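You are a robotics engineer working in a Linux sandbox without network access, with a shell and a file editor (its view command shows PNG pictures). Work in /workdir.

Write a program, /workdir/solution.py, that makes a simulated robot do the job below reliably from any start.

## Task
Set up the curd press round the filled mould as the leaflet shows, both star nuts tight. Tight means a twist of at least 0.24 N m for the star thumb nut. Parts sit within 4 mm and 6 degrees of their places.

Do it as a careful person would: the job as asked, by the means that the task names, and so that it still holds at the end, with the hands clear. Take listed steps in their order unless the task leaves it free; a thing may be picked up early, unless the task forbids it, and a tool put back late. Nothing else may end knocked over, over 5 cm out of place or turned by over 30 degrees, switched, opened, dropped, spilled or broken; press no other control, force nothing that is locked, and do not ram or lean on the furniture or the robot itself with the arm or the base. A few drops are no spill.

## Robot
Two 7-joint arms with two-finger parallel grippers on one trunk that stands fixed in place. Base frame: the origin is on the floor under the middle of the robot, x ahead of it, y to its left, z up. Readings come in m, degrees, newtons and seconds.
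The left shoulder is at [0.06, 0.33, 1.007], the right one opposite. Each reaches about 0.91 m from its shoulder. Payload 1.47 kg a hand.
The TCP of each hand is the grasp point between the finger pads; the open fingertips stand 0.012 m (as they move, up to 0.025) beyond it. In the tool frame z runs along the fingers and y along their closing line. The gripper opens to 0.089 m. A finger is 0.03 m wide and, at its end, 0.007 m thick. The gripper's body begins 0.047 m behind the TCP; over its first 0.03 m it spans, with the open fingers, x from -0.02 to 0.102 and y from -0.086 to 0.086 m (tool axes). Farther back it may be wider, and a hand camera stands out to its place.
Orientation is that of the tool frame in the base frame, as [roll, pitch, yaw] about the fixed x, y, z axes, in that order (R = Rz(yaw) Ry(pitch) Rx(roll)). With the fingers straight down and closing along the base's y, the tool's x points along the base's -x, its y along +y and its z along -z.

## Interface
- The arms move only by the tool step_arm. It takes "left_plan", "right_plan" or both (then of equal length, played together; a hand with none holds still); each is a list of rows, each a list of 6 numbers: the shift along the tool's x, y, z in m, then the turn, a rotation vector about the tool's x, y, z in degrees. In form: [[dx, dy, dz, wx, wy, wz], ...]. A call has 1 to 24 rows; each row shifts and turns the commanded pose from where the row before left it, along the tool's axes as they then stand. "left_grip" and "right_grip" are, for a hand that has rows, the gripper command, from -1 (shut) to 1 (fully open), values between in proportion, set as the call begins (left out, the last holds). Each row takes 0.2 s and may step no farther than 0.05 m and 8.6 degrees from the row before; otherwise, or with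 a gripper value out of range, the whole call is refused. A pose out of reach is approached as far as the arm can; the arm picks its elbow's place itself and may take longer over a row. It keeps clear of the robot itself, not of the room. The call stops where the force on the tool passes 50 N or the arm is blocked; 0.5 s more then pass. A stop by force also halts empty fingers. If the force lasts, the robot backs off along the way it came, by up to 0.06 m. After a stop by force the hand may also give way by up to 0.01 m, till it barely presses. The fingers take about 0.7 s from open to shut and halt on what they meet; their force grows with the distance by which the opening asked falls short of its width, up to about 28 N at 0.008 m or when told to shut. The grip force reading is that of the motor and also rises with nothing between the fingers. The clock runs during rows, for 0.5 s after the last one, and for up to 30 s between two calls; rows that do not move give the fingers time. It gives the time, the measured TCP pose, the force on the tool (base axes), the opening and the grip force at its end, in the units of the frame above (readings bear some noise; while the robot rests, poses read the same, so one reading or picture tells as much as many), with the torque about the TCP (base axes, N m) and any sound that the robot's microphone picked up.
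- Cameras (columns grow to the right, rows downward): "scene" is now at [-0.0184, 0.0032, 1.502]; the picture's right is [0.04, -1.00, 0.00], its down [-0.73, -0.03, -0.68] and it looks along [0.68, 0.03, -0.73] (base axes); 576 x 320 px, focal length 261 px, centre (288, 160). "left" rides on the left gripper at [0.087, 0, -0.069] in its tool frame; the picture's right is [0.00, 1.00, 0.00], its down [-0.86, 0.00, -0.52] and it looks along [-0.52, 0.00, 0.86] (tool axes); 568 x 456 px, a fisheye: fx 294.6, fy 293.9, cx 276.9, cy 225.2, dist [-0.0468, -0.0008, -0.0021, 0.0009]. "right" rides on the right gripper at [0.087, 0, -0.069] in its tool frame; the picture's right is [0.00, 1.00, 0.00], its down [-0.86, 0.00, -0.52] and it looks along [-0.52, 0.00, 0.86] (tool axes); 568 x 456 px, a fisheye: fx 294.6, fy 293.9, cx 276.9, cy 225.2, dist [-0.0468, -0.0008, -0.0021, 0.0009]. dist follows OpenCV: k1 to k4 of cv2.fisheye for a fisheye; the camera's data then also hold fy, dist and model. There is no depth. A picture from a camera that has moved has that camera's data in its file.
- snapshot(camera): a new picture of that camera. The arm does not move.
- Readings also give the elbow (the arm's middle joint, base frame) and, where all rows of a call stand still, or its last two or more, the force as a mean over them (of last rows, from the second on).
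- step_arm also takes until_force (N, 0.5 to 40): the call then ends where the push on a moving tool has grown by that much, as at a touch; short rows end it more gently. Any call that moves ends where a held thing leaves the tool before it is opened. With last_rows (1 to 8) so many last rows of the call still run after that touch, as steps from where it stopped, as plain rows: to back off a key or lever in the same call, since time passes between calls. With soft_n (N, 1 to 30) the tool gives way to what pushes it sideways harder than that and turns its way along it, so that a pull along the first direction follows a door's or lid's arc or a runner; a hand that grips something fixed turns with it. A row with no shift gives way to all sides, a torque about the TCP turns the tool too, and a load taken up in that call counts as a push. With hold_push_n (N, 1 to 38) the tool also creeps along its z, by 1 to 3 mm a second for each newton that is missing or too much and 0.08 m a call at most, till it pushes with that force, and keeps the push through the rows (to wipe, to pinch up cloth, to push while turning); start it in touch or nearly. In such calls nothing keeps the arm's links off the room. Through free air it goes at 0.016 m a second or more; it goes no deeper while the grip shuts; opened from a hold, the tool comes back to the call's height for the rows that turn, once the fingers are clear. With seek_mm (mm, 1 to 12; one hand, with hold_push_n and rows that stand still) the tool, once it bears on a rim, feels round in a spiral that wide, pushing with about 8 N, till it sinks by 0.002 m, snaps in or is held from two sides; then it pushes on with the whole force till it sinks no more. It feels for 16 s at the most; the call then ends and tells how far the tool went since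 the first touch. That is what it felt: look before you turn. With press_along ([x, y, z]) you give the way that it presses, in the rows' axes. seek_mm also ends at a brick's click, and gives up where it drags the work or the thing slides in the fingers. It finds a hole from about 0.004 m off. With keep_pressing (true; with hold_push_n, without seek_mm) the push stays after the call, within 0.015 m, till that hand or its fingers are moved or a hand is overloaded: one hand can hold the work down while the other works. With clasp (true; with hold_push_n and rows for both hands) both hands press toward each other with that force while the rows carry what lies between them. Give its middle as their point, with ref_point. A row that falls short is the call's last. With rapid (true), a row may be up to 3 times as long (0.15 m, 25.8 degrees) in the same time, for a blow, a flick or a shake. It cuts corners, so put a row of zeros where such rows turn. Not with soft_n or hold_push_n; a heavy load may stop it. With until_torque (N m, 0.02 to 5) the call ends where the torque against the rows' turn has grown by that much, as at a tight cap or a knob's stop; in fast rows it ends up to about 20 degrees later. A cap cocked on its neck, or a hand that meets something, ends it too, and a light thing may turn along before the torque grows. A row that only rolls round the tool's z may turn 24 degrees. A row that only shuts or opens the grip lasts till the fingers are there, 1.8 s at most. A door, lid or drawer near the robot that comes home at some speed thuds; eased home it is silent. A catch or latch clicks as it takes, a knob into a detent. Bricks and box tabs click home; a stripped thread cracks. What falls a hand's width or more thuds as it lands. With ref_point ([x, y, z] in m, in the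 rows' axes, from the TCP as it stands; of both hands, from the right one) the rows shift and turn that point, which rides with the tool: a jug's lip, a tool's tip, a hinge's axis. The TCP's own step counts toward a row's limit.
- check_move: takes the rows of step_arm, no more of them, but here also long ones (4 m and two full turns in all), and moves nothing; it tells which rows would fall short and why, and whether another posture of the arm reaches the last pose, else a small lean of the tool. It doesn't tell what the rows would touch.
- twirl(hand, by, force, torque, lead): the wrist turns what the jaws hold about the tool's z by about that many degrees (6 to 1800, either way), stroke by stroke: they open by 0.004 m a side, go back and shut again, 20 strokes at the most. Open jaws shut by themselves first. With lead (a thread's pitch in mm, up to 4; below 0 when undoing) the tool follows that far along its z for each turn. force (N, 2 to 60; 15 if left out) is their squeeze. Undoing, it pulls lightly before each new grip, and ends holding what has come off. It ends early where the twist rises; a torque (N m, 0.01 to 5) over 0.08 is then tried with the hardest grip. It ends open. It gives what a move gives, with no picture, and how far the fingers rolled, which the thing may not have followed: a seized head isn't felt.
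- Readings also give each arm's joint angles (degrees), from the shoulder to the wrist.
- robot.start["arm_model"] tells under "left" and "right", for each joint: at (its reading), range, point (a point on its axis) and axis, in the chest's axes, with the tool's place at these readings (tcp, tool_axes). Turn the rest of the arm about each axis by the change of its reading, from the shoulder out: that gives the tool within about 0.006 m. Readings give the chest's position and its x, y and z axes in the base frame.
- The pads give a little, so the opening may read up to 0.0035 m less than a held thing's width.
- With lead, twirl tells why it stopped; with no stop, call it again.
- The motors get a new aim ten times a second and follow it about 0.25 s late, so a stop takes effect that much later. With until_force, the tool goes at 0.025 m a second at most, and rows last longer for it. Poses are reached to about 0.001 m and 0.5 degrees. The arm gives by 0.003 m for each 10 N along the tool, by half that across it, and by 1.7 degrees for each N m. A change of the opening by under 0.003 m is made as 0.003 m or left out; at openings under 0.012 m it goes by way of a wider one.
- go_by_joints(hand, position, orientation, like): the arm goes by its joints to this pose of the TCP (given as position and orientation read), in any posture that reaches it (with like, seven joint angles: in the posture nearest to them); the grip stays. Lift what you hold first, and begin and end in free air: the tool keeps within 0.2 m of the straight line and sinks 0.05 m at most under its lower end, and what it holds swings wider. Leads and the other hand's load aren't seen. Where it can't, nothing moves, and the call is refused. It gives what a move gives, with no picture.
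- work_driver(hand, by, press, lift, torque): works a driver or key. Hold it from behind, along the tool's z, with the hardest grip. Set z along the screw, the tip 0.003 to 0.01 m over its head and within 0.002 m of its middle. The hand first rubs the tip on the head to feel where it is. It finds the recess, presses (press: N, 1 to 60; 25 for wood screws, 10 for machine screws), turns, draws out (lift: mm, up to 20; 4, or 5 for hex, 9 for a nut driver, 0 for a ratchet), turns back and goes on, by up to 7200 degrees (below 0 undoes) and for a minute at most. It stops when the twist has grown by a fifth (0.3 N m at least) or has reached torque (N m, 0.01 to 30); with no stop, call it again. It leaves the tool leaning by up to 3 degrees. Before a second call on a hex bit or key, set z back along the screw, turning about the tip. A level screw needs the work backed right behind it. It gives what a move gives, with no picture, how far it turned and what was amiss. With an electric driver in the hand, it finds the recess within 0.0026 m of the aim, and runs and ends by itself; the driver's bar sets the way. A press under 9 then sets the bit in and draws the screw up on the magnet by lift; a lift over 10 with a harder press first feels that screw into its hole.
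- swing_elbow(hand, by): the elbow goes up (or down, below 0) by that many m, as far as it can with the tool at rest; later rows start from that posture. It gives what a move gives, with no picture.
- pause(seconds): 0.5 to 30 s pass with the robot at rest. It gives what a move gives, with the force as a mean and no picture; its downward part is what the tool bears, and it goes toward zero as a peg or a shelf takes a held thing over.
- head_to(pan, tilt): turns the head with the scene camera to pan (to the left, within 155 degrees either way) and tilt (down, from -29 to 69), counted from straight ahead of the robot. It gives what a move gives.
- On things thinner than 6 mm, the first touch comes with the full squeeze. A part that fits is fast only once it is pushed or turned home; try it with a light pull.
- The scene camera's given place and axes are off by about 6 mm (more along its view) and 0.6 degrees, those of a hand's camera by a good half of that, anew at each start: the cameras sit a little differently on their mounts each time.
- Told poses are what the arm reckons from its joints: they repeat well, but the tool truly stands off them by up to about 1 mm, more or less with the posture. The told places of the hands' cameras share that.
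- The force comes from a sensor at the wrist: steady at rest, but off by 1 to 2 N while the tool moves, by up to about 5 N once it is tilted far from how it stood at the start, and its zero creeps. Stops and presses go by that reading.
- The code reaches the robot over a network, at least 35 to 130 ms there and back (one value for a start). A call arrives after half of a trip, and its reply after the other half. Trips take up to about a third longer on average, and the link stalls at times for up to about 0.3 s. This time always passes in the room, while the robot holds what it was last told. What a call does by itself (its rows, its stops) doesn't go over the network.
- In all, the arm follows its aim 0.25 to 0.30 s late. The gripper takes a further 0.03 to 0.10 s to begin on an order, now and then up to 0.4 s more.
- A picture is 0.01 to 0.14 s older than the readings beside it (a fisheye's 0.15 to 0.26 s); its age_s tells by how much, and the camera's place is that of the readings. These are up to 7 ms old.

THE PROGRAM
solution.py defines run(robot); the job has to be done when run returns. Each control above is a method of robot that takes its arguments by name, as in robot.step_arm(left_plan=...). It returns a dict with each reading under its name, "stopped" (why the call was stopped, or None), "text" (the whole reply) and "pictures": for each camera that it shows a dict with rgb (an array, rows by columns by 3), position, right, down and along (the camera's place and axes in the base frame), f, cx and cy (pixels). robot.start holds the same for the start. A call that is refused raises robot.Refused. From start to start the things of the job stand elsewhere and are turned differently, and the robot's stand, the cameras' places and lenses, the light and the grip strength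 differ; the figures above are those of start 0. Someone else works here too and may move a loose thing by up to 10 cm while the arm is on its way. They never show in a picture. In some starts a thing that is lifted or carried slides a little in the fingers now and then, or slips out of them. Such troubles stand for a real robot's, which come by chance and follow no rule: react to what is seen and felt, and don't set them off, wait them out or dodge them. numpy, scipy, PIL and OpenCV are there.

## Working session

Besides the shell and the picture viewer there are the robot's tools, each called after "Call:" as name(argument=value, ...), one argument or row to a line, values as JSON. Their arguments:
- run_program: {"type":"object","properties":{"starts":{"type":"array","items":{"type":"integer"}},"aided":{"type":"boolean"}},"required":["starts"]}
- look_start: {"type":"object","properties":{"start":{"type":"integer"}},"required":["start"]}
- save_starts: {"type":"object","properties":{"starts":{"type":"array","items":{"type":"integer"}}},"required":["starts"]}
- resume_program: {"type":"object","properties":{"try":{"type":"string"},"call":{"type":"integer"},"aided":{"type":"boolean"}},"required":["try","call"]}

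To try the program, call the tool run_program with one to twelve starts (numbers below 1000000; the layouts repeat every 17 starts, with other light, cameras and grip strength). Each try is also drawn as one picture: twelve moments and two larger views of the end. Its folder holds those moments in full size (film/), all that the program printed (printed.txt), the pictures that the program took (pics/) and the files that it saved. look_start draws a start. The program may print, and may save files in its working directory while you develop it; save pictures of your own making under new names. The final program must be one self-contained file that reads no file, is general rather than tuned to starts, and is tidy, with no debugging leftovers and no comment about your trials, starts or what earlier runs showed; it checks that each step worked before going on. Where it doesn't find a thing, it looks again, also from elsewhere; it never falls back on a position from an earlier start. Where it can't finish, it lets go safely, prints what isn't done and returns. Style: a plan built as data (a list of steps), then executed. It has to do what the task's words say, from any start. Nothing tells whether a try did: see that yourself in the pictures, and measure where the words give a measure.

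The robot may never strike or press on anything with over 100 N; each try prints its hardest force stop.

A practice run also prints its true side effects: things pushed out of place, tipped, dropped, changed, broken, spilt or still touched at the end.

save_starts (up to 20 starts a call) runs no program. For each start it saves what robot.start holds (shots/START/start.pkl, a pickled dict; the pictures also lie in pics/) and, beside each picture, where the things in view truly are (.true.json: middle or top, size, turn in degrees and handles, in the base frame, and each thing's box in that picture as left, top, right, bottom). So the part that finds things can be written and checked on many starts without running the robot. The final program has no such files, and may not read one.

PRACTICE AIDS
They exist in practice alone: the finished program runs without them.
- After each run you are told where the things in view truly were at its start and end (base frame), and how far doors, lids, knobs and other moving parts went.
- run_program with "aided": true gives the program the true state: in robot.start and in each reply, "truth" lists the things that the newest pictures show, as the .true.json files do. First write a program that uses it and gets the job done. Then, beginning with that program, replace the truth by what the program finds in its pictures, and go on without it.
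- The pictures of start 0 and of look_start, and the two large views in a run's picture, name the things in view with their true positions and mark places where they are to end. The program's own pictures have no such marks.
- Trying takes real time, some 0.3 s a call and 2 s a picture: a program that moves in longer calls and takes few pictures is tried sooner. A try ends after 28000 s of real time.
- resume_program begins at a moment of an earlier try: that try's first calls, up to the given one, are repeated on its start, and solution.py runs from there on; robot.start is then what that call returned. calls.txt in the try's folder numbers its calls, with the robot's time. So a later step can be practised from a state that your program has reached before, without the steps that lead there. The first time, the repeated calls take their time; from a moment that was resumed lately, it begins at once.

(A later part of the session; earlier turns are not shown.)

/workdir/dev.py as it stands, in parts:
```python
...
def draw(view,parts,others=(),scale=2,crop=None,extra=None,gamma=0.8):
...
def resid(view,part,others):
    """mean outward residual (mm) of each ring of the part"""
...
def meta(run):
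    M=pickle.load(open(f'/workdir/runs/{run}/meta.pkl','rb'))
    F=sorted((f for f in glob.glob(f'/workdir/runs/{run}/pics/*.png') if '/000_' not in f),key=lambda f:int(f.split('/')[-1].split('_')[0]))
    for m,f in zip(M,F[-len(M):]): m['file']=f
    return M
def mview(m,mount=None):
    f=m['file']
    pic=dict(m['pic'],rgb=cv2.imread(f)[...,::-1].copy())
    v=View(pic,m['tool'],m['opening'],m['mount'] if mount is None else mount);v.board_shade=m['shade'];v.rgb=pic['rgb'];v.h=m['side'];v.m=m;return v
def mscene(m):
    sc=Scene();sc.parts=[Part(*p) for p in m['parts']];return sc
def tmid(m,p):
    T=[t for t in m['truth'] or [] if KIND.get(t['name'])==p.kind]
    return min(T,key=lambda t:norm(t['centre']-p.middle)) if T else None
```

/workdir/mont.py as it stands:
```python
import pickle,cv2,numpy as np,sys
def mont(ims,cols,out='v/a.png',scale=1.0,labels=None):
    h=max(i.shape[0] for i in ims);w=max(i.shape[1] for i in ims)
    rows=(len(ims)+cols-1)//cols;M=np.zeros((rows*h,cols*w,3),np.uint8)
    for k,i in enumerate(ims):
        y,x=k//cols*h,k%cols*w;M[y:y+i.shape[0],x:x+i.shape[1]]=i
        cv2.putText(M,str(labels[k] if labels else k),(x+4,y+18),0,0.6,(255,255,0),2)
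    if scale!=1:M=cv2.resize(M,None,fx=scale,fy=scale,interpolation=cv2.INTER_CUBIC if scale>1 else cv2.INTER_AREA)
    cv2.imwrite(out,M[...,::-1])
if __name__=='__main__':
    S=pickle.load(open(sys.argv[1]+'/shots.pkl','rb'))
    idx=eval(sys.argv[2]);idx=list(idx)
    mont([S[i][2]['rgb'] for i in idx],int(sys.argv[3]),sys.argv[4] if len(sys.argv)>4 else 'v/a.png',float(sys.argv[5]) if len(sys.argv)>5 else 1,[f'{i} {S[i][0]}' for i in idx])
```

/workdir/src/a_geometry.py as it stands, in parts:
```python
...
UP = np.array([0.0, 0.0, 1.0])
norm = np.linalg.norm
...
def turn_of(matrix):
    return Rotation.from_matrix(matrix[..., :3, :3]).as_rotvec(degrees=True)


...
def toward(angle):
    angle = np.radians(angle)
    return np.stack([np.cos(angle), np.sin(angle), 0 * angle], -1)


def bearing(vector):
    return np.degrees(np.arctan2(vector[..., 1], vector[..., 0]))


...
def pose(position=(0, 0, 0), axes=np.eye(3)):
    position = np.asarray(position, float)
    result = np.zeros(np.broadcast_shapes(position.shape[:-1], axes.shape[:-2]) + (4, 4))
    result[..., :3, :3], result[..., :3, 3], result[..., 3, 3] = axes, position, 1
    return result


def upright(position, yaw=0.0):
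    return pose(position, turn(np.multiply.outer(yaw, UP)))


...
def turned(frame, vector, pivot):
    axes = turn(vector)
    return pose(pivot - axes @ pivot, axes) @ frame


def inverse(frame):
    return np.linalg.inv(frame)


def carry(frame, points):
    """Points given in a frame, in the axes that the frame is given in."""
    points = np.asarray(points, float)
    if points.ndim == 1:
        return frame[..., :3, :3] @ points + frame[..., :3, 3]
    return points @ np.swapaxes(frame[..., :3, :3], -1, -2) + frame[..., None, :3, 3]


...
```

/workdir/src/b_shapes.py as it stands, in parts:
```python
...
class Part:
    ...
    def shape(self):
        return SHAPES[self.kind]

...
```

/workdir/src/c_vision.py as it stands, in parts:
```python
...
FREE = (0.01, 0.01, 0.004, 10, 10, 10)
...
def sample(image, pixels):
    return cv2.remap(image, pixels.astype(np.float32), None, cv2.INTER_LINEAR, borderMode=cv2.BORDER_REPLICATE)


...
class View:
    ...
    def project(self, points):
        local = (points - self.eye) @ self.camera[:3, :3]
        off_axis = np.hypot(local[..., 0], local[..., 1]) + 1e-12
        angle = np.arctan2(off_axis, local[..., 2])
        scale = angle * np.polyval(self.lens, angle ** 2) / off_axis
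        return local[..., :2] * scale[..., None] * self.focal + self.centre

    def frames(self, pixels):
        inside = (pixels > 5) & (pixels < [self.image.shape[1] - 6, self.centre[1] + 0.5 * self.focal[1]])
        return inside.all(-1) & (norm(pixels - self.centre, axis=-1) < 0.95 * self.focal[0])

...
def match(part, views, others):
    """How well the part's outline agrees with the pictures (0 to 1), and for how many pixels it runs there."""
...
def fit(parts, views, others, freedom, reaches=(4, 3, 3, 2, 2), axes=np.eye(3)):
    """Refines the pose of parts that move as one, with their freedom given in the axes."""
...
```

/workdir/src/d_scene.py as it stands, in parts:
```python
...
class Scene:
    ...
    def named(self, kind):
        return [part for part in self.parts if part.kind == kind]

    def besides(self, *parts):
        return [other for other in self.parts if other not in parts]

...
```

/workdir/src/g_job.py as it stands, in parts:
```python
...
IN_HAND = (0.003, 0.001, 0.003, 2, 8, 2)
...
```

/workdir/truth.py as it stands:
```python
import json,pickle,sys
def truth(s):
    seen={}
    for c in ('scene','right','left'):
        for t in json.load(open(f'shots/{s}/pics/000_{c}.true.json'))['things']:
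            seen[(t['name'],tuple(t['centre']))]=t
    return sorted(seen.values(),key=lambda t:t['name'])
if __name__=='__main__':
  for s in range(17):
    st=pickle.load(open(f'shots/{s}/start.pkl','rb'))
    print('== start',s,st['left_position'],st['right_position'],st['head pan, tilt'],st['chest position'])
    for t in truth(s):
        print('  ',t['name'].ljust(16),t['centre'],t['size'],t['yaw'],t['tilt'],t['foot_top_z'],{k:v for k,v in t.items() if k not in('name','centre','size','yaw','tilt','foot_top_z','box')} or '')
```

```bash
cd /workdir && cat > q.py <<'E'
from dev import *
import collections
R=collections.defaultdict(list)
for run in sys.argv[1:]:
    M=meta(run)
    G=[list(g) for k,g in itertools.groupby(M[8:],key=lambda m:(m['caller'],m['side'])) if k[0]=='close_views']
    for g in G[:12]:
      for g in ([g[-3:]] if len(g)>=3 else []):
        V=[mview(m) for m in g];s=mscene(g[0])
        for p in s.parts[1:]:
            t=tmid(g[0],p)
            if not t or t['tilt']>1 or p.seated or norm(t['centre']-p.middle)>0.005: continue
            W=[v for v in V if norm(v.eye-p.middle)<0.3 and v.frames(v.project(p.middle))]
            if len(W)<3: continue
            q=Part(p.kind,upright(np.array(t['centre'])-UP*p.shape.height/2,bearing(p.pose[:3,0])));O=s.besides(p)
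            fit([q],W,O,FREE);d=(q.middle-t['centre'])*1e3;al=[]
            for v in W:
                r=Part(p.kind,q.pose);fit([r],[v],O,(.01,.01,.01,0,0,2));ray=(q.middle-v.eye);al.append((r.middle-q.middle)@ray/norm(ray)**2*100)
            R[p.kind].append([*d,q.tilt,np.mean(al)])
for k,r in R.items(): print(k,len(r),np.mean(r,0).round(2),np.std(r,0).round(2))
E
export OMP_NUM_THREADS=1; (python3 q.py 018_start9 018_start7 > o1.txt 2>&1 & python3 q.py 018_start0 018_start12 > o2.txt 2>&1; wait); cat o1.txt o2.txt
```

```text
tray 2 [-0.18  0.14 -0.88  0.22  0.04] [0.14 0.05 0.02 0.06 0.04]
mould 5 [-0.11  0.39 -0.42  0.42  0.19] [0.56 0.54 0.6  0.16 0.2 ]
stand 1 [ 0.27  0.54 -1.73  0.75  0.82] [0. 0. 0. 0. 0.]
base 2 [ 0.09  0.49 -2.03  0.26 -0.06] [0.1  0.02 0.   0.04 0.16]
follower 2 [-0.2   0.14 -1.09  0.78  0.24] [0.21 0.32 0.11 0.05 0.13]
nut 4 [-0.52  0.2  -0.1   0.58  1.39] [0.19 0.25 0.33 0.55 0.41]
bar 3 [-0.27  0.84 -0.68  0.72  0.21] [0.14 0.2  0.21 0.23 0.25]
block 2 [-0.39  0.51 -0.9   0.5  -0.31] [0.16 0.43 0.2  0.29 0.11]
collar 1 [-0.92  0.07 -0.31  5.99 -2.99] [0. 0. 0. 0. 0.]
tray 2 [-0.    0.33 -0.72  0.3   0.06] [0.02 0.28 0.13 0.12 0.09]
mould 7 [-0.51 -0.04  0.1   0.33  0.1 ] [0.17 0.59 0.2  0.1  0.21]
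stand 2 [-0.39  0.06 -1.04  0.81  0.86] [0.26 0.36 0.1  0.17 0.2 ]
base 1 [-0.51 -0.71 -1.53  0.11  0.21] [0. 0. 0. 0. 0.]
bar 3 [-0.75  1.62 -1.08  0.53  0.25] [0.4  1.45 0.56 0.27 0.14]
follower 2 [-0.34  0.88 -1.51  0.6   0.31] [0.19 1.32 0.33 0.33 0.03]
block 4 [-0.35  1.23 -0.7   1.06  0.29] [0.26 0.98 0.68 0.39 0.73]
nut 2 [-0.23  0.21 -1.03  2.13  1.36] [0.05 0.03 0.37 0.51 0.55]
```

```bash
cd /workdir && cat > q.py <<'E'
from dev import *
ims=[]
for run,ns in (('018_start7',(59,64,110,116,124)),('018_start9',(58,))):
    for m in meta(run):
        if m['n'] in ns:
            v=mview(m);s=mscene(m);p=s.parts[m['held']];t=tmid(m,p);axes=m['tool'][:3,:3];out=[]
            ims.append(draw(v,[p],s.parts,1.5,((290,230),170),gamma=0.7))
            for a in (-12,-8,-4,0,4,8,12):
                q=Part(p.kind,turned(p.pose,a*axes[:,1],m['tool'][:3,3]));O=s.besides(p)
                fit([q],[v],O,IN_HAND,(6,4,3,2,2),axes=axes)
                out.append(f"{turn_of(inverse(m['tool'])@q.pose@inverse(p.pose)@m['tool']).round(0)}t{q.tilt:.0f} {match(q,[v],O)[0]:.2f}")
            print(m['n'],p.kind,'true tilt',t['tilt'],*out)
mont(ims,3,'v/a.png',0.9)
E
python3 q.py
```

```text
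59 tray true tilt 1 [  3. -12.   1.]t12 0.61 [ 4. -7.  1.]t9 0.61 [ 3. -6.  0.]t6 0.61 [-1.  2.  0.]t2 0.60 [-2.  6. -1.]t7 0.37 [-2.  8. -1.]t9 0.39 [-2. 13. -1.]t13 0.39
64 tray true tilt 10 [ -1. -12.   0.]t12 0.60 [-1. -8.  0.]t9 0.64 [-0. -4.  1.]t4 0.67 [-1.  0. -0.]t1 0.68 [-0.  4. -0.]t3 0.49 [-0. 10. -0.]t10 0.62 [ 0. 14.  0.]t14 0.29
110 stand true tilt 11 [  1. -13.   0.]t27 0.45 [ 1. -9.  0.]t23 0.50 [ 0. -4.  0.]t18 0.52 [ 0. -2.  0.]t16 0.49 [-1.  6. -0.]t10 0.43 [-0. 10. -0.]t8 0.52 [ 0. 12.  0.]t7 0.51
116 stand true tilt 2 [ -1. -11.  -1.]t11 0.46 [-1. -9. -0.]t9 0.37 [ 3. -5.  1.]t6 0.49 [0. 0. 0.]t0 0.47 [-1.  5. -0.]t5 0.48 [-0.  8. -0.]t7 0.56 [-1. 11. -0.]t11 0.42
124 stand true tilt 12 [  2. -14.   1.]t15 0.55 [  0. -10.   0.]t10 0.63 [-0. -6. -0.]t6 0.56 [ 1. -2.  0.]t2 0.47 [-1.  5. -0.]t5 0.42 [-1.  7. -0.]t7 0.38 [-0. 12. -0.]t12 0.32
58 tray true tilt 2 [ -0. -11.  -0.]t11 0.60 [-0. -6.  0.]t6 0.64 [-0. -2. -0.]t2 0.79 [-0. -0.  1.]t0 0.76 [-0.  2. -0.]t2 0.71 [-1.  7. -0.]t7 0.49 [-1. 13. -0.]t13 0.43
```

View /workdir/v/a.png

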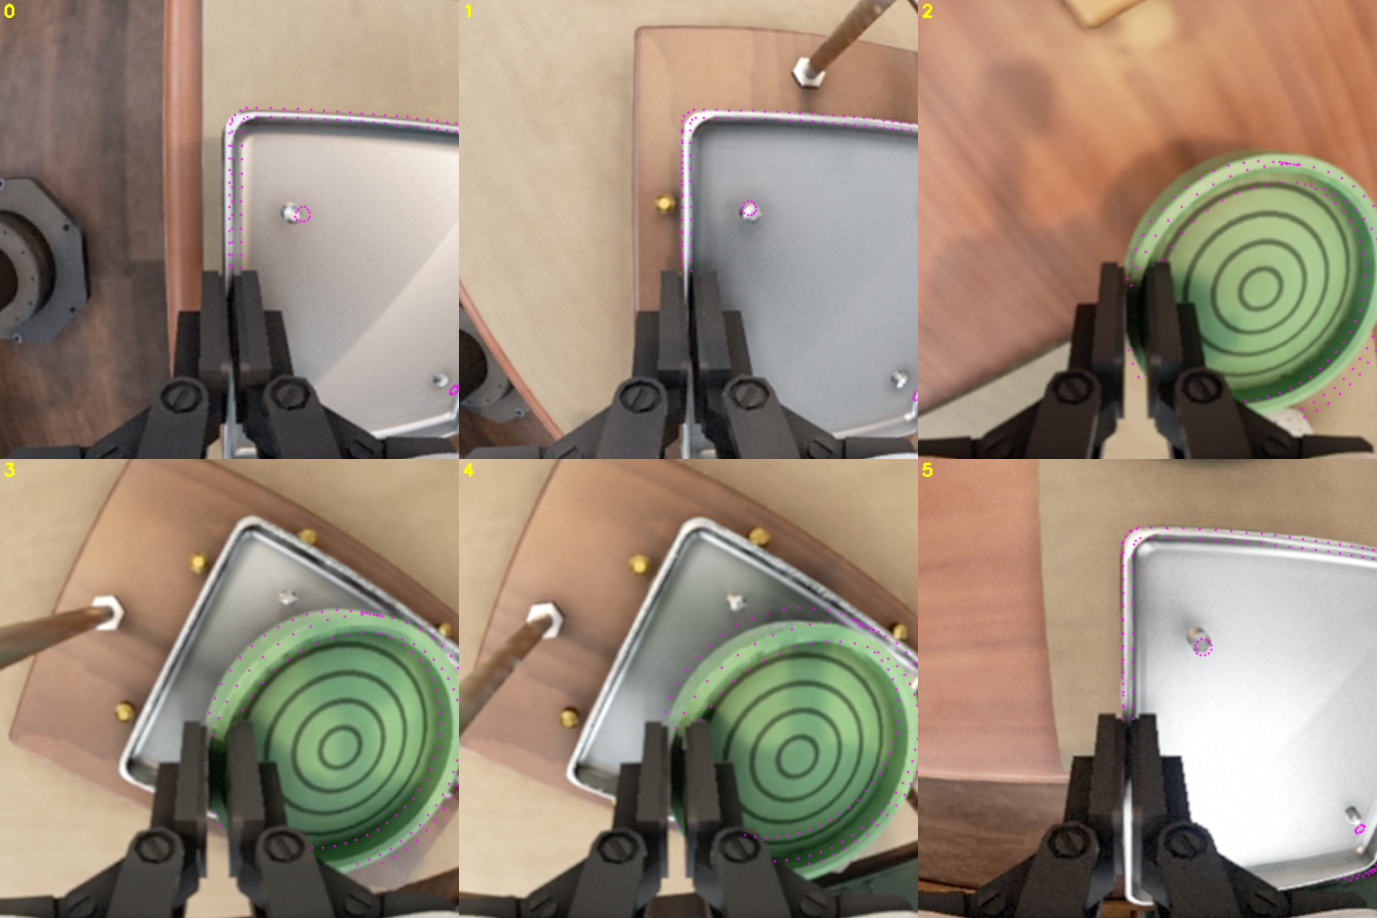

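```bash
cd /workdir && cat > q.py <<'E'
from dev import *
ims=[]
def groups(M): return [list(g) for k,g in itertools.groupby(M[8:],key=lambda m:(m['caller'],m['side'])) if k[0]=='close_views']
M=meta('018_start9');by={m['n']:m for m in M}
for kind,ns in (('tray',(36,41,46)),('stand',(86,90,96))):
    V=[mview(by[n]) for n in ns];s=mscene(by[ns[0]]);p=s.named(kind)[0];O=s.besides(p)
    fit([p],V,O,FREE);print(p.middle,p.tilt)
    for v in V: print(resid(v,p,O))
    for v in V: ims.append(draw(v,[p],O,2.2,(v.project(p.middle),110),gamma=0.8))
    if kind=='stand':
        for z in (0.0075,):
          for v in V:
            r=np.arange(0,0.05,0.00025);a=np.arange(0,360,5)
            P=carry(p.pose,(r[:,None,None]*toward(a)+UP*z).reshape(-1,3)).reshape(len(r),len(a),3)
            I=sample(v.image,v.project(P)).mean(2);prof=np.median(I,1)
            mins=[i for i in range(3,len(r)-3) if prof[i]==prof[i-3:i+4].min() and prof[max(i-8,0):i+9].max()-prof[i]>8]
            print([round(r[i]*1e3,1) for i in mins],prof[48:84:2].round())
mont(ims,3,'v/a.png',0.95)
E
python3 q.py
```

```text
[0.575  0.1832 0.7684] 0.3587000319917774
0T:-0.35(1.0) 0t:+0.10(1.0) 2T:-0.11(0.9) 3T:-0.14(0.9) 4T:+0.22(1.0) 5T:-0.18(1.0)
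0T:-0.41(1.0) 0B:+0.27(0.6) 0t:+0.10(1.0) 2T:-0.39(0.8) 3T:-0.47(1.0) 4T:-0.67(0.8) 5T:-1.05(0.7)
0T:-0.11(1.0) 0B:-0.69(0.5) 0t:-0.13(0.9) 2T:-0.55(0.9) 3T:-0.36(0.7) 4T:-0.19(0.9) 5T:-0.50(0.9)
[0.7283 0.2101 0.7706] 1.2074906393289264
0T:-0.39(1.0) 0t:-0.39(1.0) 1T:+0.78(0.8)
0T:-0.14(1.0) 0t:-0.57(1.0) 1T:+0.12(0.8)
0T:-0.40(1.0) 0t:+0.32(0.9) 1T:+0.08(0.8)
[np.float64(7.2), np.float64(8.5), np.float64(17.5), np.float64(18.5), np.float64(27.5), np.float64(28.8), np.float64(37.2), np.float64(38.8), np.float64(45.5)] [144. 144. 144. 144. 144. 143. 142. 138. 136. 122. 101.  85.  90.  82.  96. 118. 134. 139.]
[np.float64(7.5), np.float64(17.8), np.float64(27.8), np.float64(38.0)] [132. 131. 131. 131. 131. 132. 131. 129. 123. 105.  86.  72.  74.  82.  98. 115. 125. 128.]
[np.float64(7.5), np.float64(17.2), np.float64(18.2), np.float64(27.2), np.float64(28.2), np.float64(37.2), np.float64(38.2), np.float64(44.8)] [124. 123. 123. 123. 123. 123. 122. 119. 109.  92.  73.  73.  75.  74.  91. 108. 116. 118.]
```

View /workdir/v/a.png

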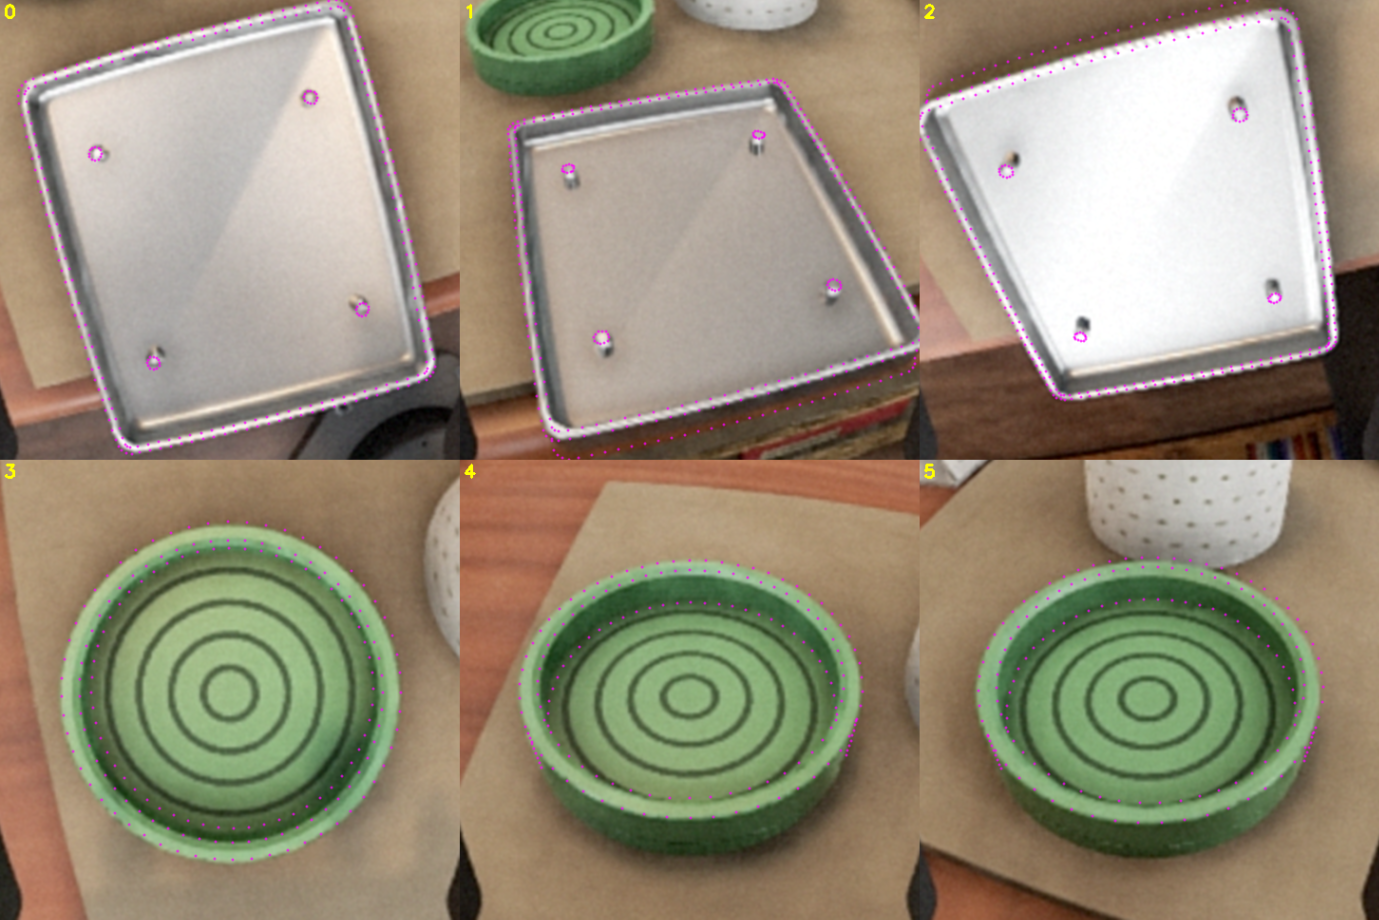

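```bash
cd /workdir && ls && wc -l src/*.py && cat src/a_geometry.py src/b_shapes.py
```

```text
build.sh
cal
cam0.py
col.pkl
dbg.py
dev.py
kin.py
lib0.py
lib1.py
mont.py
o1.txt
o2.txt
pics
plot.py
q.py
q2.py
runs
shots
solution.py
src
start0
t.py
t2.py
truth.py
v
  108 src/a_geometry.py
  199 src/b_shapes.py
  277 src/c_vision.py
  188 src/d_scene.py
  242 src/e_planning.py
  117 src/f_hands.py
  446 src/g_job.py
 1577 total
"""Sets up the curd press round the filled mould and tightens both star nuts.

The parts are found by fitting their outlines to the hand cameras' pictures. For each part a grasp
is sought that reaches, and keeps clear of everything, both where it lies and where it goes.
Lengths are in m and angles in degrees; a pose is a 4 x 4 matrix in the base frame.
"""
import contextlib
import copy
import itertools
from dataclasses import dataclass, replace
from functools import cached_property

import cv2
import numpy as np
from scipy.sparse.csgraph import dijkstra
from scipy.spatial.transform import Rotation

# ---------------------------------------------------------------- geometry

UP = np.array([0.0, 0.0, 1.0])
norm = np.linalg.norm


class Trouble(Exception):
    """A move or a look did not work out; the step may be tried again."""


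def turn(vector):
    return Rotation.from_rotvec(np.array(vector, float), degrees=True).as_matrix()


def turn_of(matrix):
    return Rotation.from_matrix(matrix[..., :3, :3]).as_rotvec(degrees=True)


def wrap(angle):
    return (angle + 180) % 360 - 180


def toward(angle):
    angle = np.radians(angle)
    return np.stack([np.cos(angle), np.sin(angle), 0 * angle], -1)


def bearing(vector):
    return np.degrees(np.arctan2(vector[..., 1], vector[..., 0]))


def angle_between(a, b):
    return np.degrees(np.arctan2(norm(np.cross(a, b), axis=-1), (a * b).sum(-1)))


def across(vector, axis):
    """The direction of the part of a vector that is square to a unit axis."""
    square = vector - axis * (vector * axis).sum(-1, keepdims=True)
    return square / (norm(square, axis=-1, keepdims=True) + 1e-12)


def pose(position=(0, 0, 0), axes=np.eye(3)):
    position = np.asarray(position, float)
    result = np.zeros(np.broadcast_shapes(position.shape[:-1], axes.shape[:-2]) + (4, 4))
    result[..., :3, :3], result[..., :3, 3], result[..., 3, 3] = axes, position, 1
    return result


def upright(position, yaw=0.0):
    return pose(position, turn(np.multiply.outer(yaw, UP)))


def shifted(frame, shift):
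    return pose(frame[..., :3, 3] + shift, frame[..., :3, :3])


def turned(frame, vector, pivot):
    axes = turn(vector)
    return pose(pivot - axes @ pivot, axes) @ frame


def inverse(frame):
    return np.linalg.inv(frame)


def carry(frame, points):
    """Points given in a frame, in the axes that the frame is given in."""
    points = np.asarray(points, float)
    if points.ndim == 1:
        return frame[..., :3, :3] @ points + frame[..., :3, 3]
    return points @ np.swapaxes(frame[..., :3, :3], -1, -2) + frame[..., None, :3, 3]


def lattice(xs, ys, z):
    return np.stack(np.broadcast_arrays(xs[:, None], ys, z), -1)


def tool_at(station):
    """The tool's pose at a station: x, y, z, the heading of the camera's side, tilt toward it and roll."""
    station = np.asarray(station, float)
    angles = (station[..., 3:] * [1, -1, 1] + [0, 0, 180]).reshape(-1, 3)
    axes = Rotation.from_euler("ZYX", angles, degrees=True).as_matrix()
    return pose(station[..., :3], axes.reshape(station.shape[:-1] + (3, 3)))


def station_of(tool):
    tilt = np.degrees(np.arcsin(np.clip(tool[..., 2, 0], -1, 1)))
    roll = np.degrees(np.arctan2(-tool[..., 2, 1], -tool[..., 2, 2]))
    return np.concatenate([tool[..., :3, 3], np.stack([bearing(tool[..., :3, 0]), tilt, roll], -1)], -1)


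# ---------------------------------------------------------------- shapes

TABLE_TOP = 0.75
BOARD_TOP = 0.761
ROD_OFFSET, ROD_TOP = 0.1, 0.186
FULL_OPENING = 0.089


@dataclass(frozen=True)
class Prism:
    """An upright prism with a rounded rectangle as its section, hollow if it has a wall.

    The letters of edges name those that show in pictures: T and B the outer top and bottom,
    t and b the inner top and bottom, S the sides.
    """
    half_x: float
    half_y: float
    bottom: float
    top: float
    edges: str = "TBS"
    corner: float = 0.0
    wall: float = 1.0
    at: tuple = (0.0, 0.0)
    lobes: float = 0.0
    solid: bool = True

    def outline(self, inset, height):
        """Points round the section at a height, and tangents as long as the points' spacing."""
        corner = max(self.corner - inset, 0)
        half = np.array([self.half_x - inset, self.half_y - inset, 0])
        points, tangents = [], []
        for side in range(4):
            out, along = toward(90 * side), toward(90 * side + 90)
            straight = abs(half @ along) - corner
            count = int(round(2 * straight / max(0.004, half.max() / 20)))
            steps = straight * (2 * np.arange(count) + 1 - count) / max(count, 1)
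            points.append(out * abs(half @ out) + np.outer(steps, along))
            tangents.append(np.tile(along * 2 * straight / max(count, 1), (count, 1)))
            count = 14 if self.lobes else int(np.ceil(min(14, 2 + corner / 0.0028))) * (corner > 0)
            angles = 90 * (side + (np.arange(count) + 0.5) / max(count, 1))
            wave = np.radians(7 * angles)[:, None]
            radius = corner + self.lobes * (np.cos(wave) - 1)
            tangent = radius * toward(angles + 90) - 7 * self.lobes * np.sin(wave) * toward(angles)
            points.append((half - corner) * (out + along) + radius * toward(angles))
            tangents.append(tangent * np.pi / 2 / max(count, 1))
        return np.vstack(points) + [*self.at, height], np.vstack(tangents)


def disc(radius, bottom, top, edges="TBS", **more):
    return Prism(radius, radius, bottom, top, edges, corner=radius, **more)


def mirrored(x, y):
    return sorted({(i * x, j * y) for i in (-1, 1) for j in (-1, 1)})


class Shape:
    """Prisms in a part's own frame, whose origin is in the middle of its underside.

    It looks the same after a turn by period (0: by any angle). One that tumbles may be met in any
    attitude; one that is reversible serves either way up.
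    """

    def __init__(self, colour, *prisms, period=0.0, tumbles=False, reversible=False):
        self.colour, self.prisms, self.period = colour, prisms, period
        self.tumbles, self.reversible = tumbles, reversible
        self.height = max(prism.top for prism in prisms)
        outlines = [prism.outline(prism.wall if edge in "tb" else 0, prism.top if edge in "Tt" else prism.bottom)
                    for prism in prisms for edge in prism.edges if edge != "S"]
        self.points, self.tangents = (np.vstack(column) for column in zip(*outlines))
        self.rims = np.vstack([prism.outline(0, height)[0] for prism in prisms for height in (prism.bottom, prism.top)])
        self.radius = norm(self.rims[:, :2], axis=1).max()
        solids = np.array([[*p.at, p.half_x, p.half_y, p.corner, p.wall, p.bottom, p.top] for p in prisms if p.solid])
        self.at, self.half = solids[:, :2], solids[:, 2:4]
        self.corner, self.wall, self.bottom, self.top = solids[:, 4:].T
        self.bound = np.hypot(self.radius, self.height / 2)
        spread = np.random.default_rng(0).uniform([-1, -1, 0], 1, (9000, 3)) * [self.radius, self.radius, self.height]
        self.core = spread[self.distance(spread) < -0.001][:150]
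        self.flip = pose(UP * self.height, turn([180, 0, 0]))

    def section(self, offset, prism=slice(None)):
        """Signed distance from the outside of each prism's section, or of one."""
        corner = self.corner[prism]
        x, y = (np.abs(offset[..., i]) - self.half[prism, i] + corner for i in (0, 1))
        return np.hypot(np.maximum(x, 0), np.maximum(y, 0)) + np.minimum(np.maximum(x, y), 0) - corner

    def distance(self, points):
        across = self.section(points[..., None, :2] - self.at)
        across = np.maximum(across, -across - self.wall)
        along = np.maximum(self.bottom - points[..., 2:], points[..., 2:] - self.top)
        outside = np.hypot(np.maximum(across, 0), np.maximum(along, 0))
        return (outside + np.minimum(np.maximum(across, along), 0)).min(-1)

    def hides(self, points, eye, slack=0.0003):
        """Which points have some of this shape between them and the eye."""
        ray = eye - points
        rise = np.where(np.abs(ray[:, 2:]) < 1e-9, 1e-9, ray[:, 2:])
        low, high = (self.bottom + slack - points[:, 2:]) / rise, (self.top - slack - points[:, 2:]) / rise
        first, last = np.maximum(np.minimum(low, high), 0), np.minimum(np.maximum(low, high), 1)
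        offset, run = points[:, None, :2] - self.at, ray[:, None, :2]
        nearest = -(offset * run / self.half ** 2).sum(-1) / ((run / self.half) ** 2).sum(-1).clip(1e-12)
        a, b, c = (self.section(offset + run * t[..., None]) for t in (first, last, np.clip(nearest, first, last)))
        enters, meets_wall = np.minimum(np.minimum(a, b), c) < -slack, np.maximum(a, b) > slack - self.wall
        return ((first < last) & enters & meets_wall).any(1)

    def edges(self, eye):
        """All edge points and tangents, with the sides of round prisms as seen from the eye."""
        points, tangents = [self.points], [self.tangents]
        for prism in self.prisms:
            offset = eye - [*prism.at, eye[2]]
            if "S" in prism.edges and prism.corner == prism.half_x and norm(offset) > 1.2 * prism.corner:
                angles = bearing(offset) + np.degrees(np.arccos(prism.corner / norm(offset))) * np.array([-1, 1])
                heights = np.linspace(prism.bottom, prism.top, int(min(20, 3 + (prism.top - prism.bottom) / 0.003)))[1:-1]
                side = prism.corner * toward(angles)[:, None] + [*prism.at, 0] + np.outer(heights, UP)
                points.append(side.reshape(-1, 3))
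                tangents.append(np.tile(UP * (heights[0] - prism.bottom), (2 * len(heights), 1)))
        return np.vstack(points), np.vstack(tangents)


SHAPES = {
    "board": Shape("buff", Prism(0.165, 0.395, 0, 0.011, "T"),
                   *[Prism(0.005, 0.026, 0.011, 0.023, "", at=(x, -0.209)) for x in (-0.095, 0.025)],
                   *[disc(0.0035, 0.011, 0.021, "", at=(-0.135, y)) for y in (-0.28, -0.35)], period=180),
    "base": Shape("red wood", Prism(0.1243, 0.0794, 0, 0.028, "T"),
                  *[disc(0.004, 0.028, ROD_TOP, "TS", at=at) for at in mirrored(ROD_OFFSET, 0)],
                  *[disc(0.007, 0.028, 0.034, "T", at=at) for at in mirrored(ROD_OFFSET, 0)],
                  *[disc(0.003, 0.028, 0.036, "T", at=at) for at in mirrored(0.076, 0.035) + mirrored(0.04, 0.066)],
                  period=180),
    "tray": Shape("white", Prism(0.0697, 0.0597, 0, 0.016, "TBt", corner=0.005, wall=0.0027),
                  Prism(0.067, 0.057, 0, 0.004, ""),
                  *[disc(0.0023, 0.004, 0.013, "T", at=at) for at in mirrored(0.038, 0.038)], period=180),
    "stand": Shape("green", disc(0.0495, 0, 0.022, "TBtS", wall=0.0055), disc(0.044, 0, 0.0075, "T"), tumbles=True),
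    "mould": Shape("white", disc(0.0425, 0, 0.065, "TBtS", wall=0.003), disc(0.0395, 0, 0.0435, "T")),
    "follower": Shape("blue", disc(0.038, 0, 0.01), disc(0.0107, 0.01, 0.034), tumbles=True),
    "block": Shape("pale wood", disc(0.0208, 0, 0.028, "BbS", wall=0.008), disc(0.0208, 0.028, 0.042, "TS"), tumbles=True),
    "bar": Shape("pale wood", Prism(0.12, 0.016, 0, 0.018, "TB"),
                 *[disc(0.0053, 0, 0.018, "T", at=at, solid=False) for at in mirrored(ROD_OFFSET, 0)],
                 period=180, reversible=True),
    "collar": Shape("brass", disc(0.009, 0, 0.014, "TBtbS", wall=0.0042), tumbles=True, reversible=True),
    "nut": Shape("black", disc(0.009, 0, 0.006, "B"), disc(0.0173, 0.006, 0.018, ""),
                 disc(0.0185, 0.006, 0.018, "TB", lobes=0.0012, solid=False),
                 disc(0.004, 0, 0.018, "TB", solid=False), period=360 / 7, tumbles=True),
}


@dataclass(eq=False)
class Part:
    kind: str
    pose: np.ndarray
    seated: bool = False

    @property
    def shape(self):
        return SHAPES[self.kind]

    @property
    def middle(self):
        return carry(self.pose, UP * self.shape.height / 2)

    @property
    def tilt(self):
        return angle_between(self.pose[:3, 2], UP)

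    def distance(self, points):
        return self.shape.distance(carry(inverse(self.pose), points))

    def hides(self, points, eye):
        back = inverse(self.pose)
        return self.shape.hides(carry(back, points), carry(back, eye))


def finger_reach(opening):
    """How far the fingertips stand beyond the TCP."""
    return np.sqrt(0.0567 ** 2 - ((opening - 0.0165) / 2) ** 2) - 0.0313


def finger_balls(opening):
    """The fingers, their links and the gripper's front as balls (x, y, z, radius) in the tool frame."""
    half, tip = opening / 2, finger_reach(opening)
    knuckle = np.array([0, 0.043 + 0.37 * opening, -0.043 - 0.2 * opening - 1.8 * opening ** 2, 0.011])
    root = np.array([0, half + 0.008, tip - 0.05, 0.012])
    side = [(x, half + 0.0035, tip - back, 0.0035) for x in np.linspace(-0.0115, 0.0115, 5) for back in (0.0035, 0.009)]
    side += [(x, half + 0.0035, tip - back, 0.0035) for x in (-0.0115, 0.0115) for back in (0.016, 0.023, 0.03, 0.037)]
    side += [(x, half + 0.0065, tip - back, 0.0065) for x in (-0.004, 0.004) for back in (0.016, 0.025, 0.034)]
    side += [root, (root + knuckle) / 2, knuckle, (0, 0.03, -0.07, 0.023)]
    side += [(x, y, -0.057, 0.01) for x in (-0.013, 0.013) for y in (0.008, 0.024, 0.04)]
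    return np.vstack([side, np.array(side) * [1, -1, 1, 1]])


BODY_BALLS = np.array([(0, 0, -0.07, 0.023), (0, 0.022, -0.1, 0.03), (0, -0.022, -0.1, 0.03),
                       (0, 0.012, -0.135, 0.037), (0, -0.012, -0.135, 0.037), (0, 0, -0.18, 0.042), (0, 0, -0.24, 0.047),
                       (0.089, 0, -0.083, 0.021), (0.066, 0, -0.104, 0.01), (0.048, 0, -0.116, 0.01),
                       *[(-0.043, y, z, 0.015) for y in (-0.011, 0.011) for z in (-0.093, -0.112)]])


def hand_balls(opening):
    return np.vstack([finger_balls(opening), BODY_BALLS])
```

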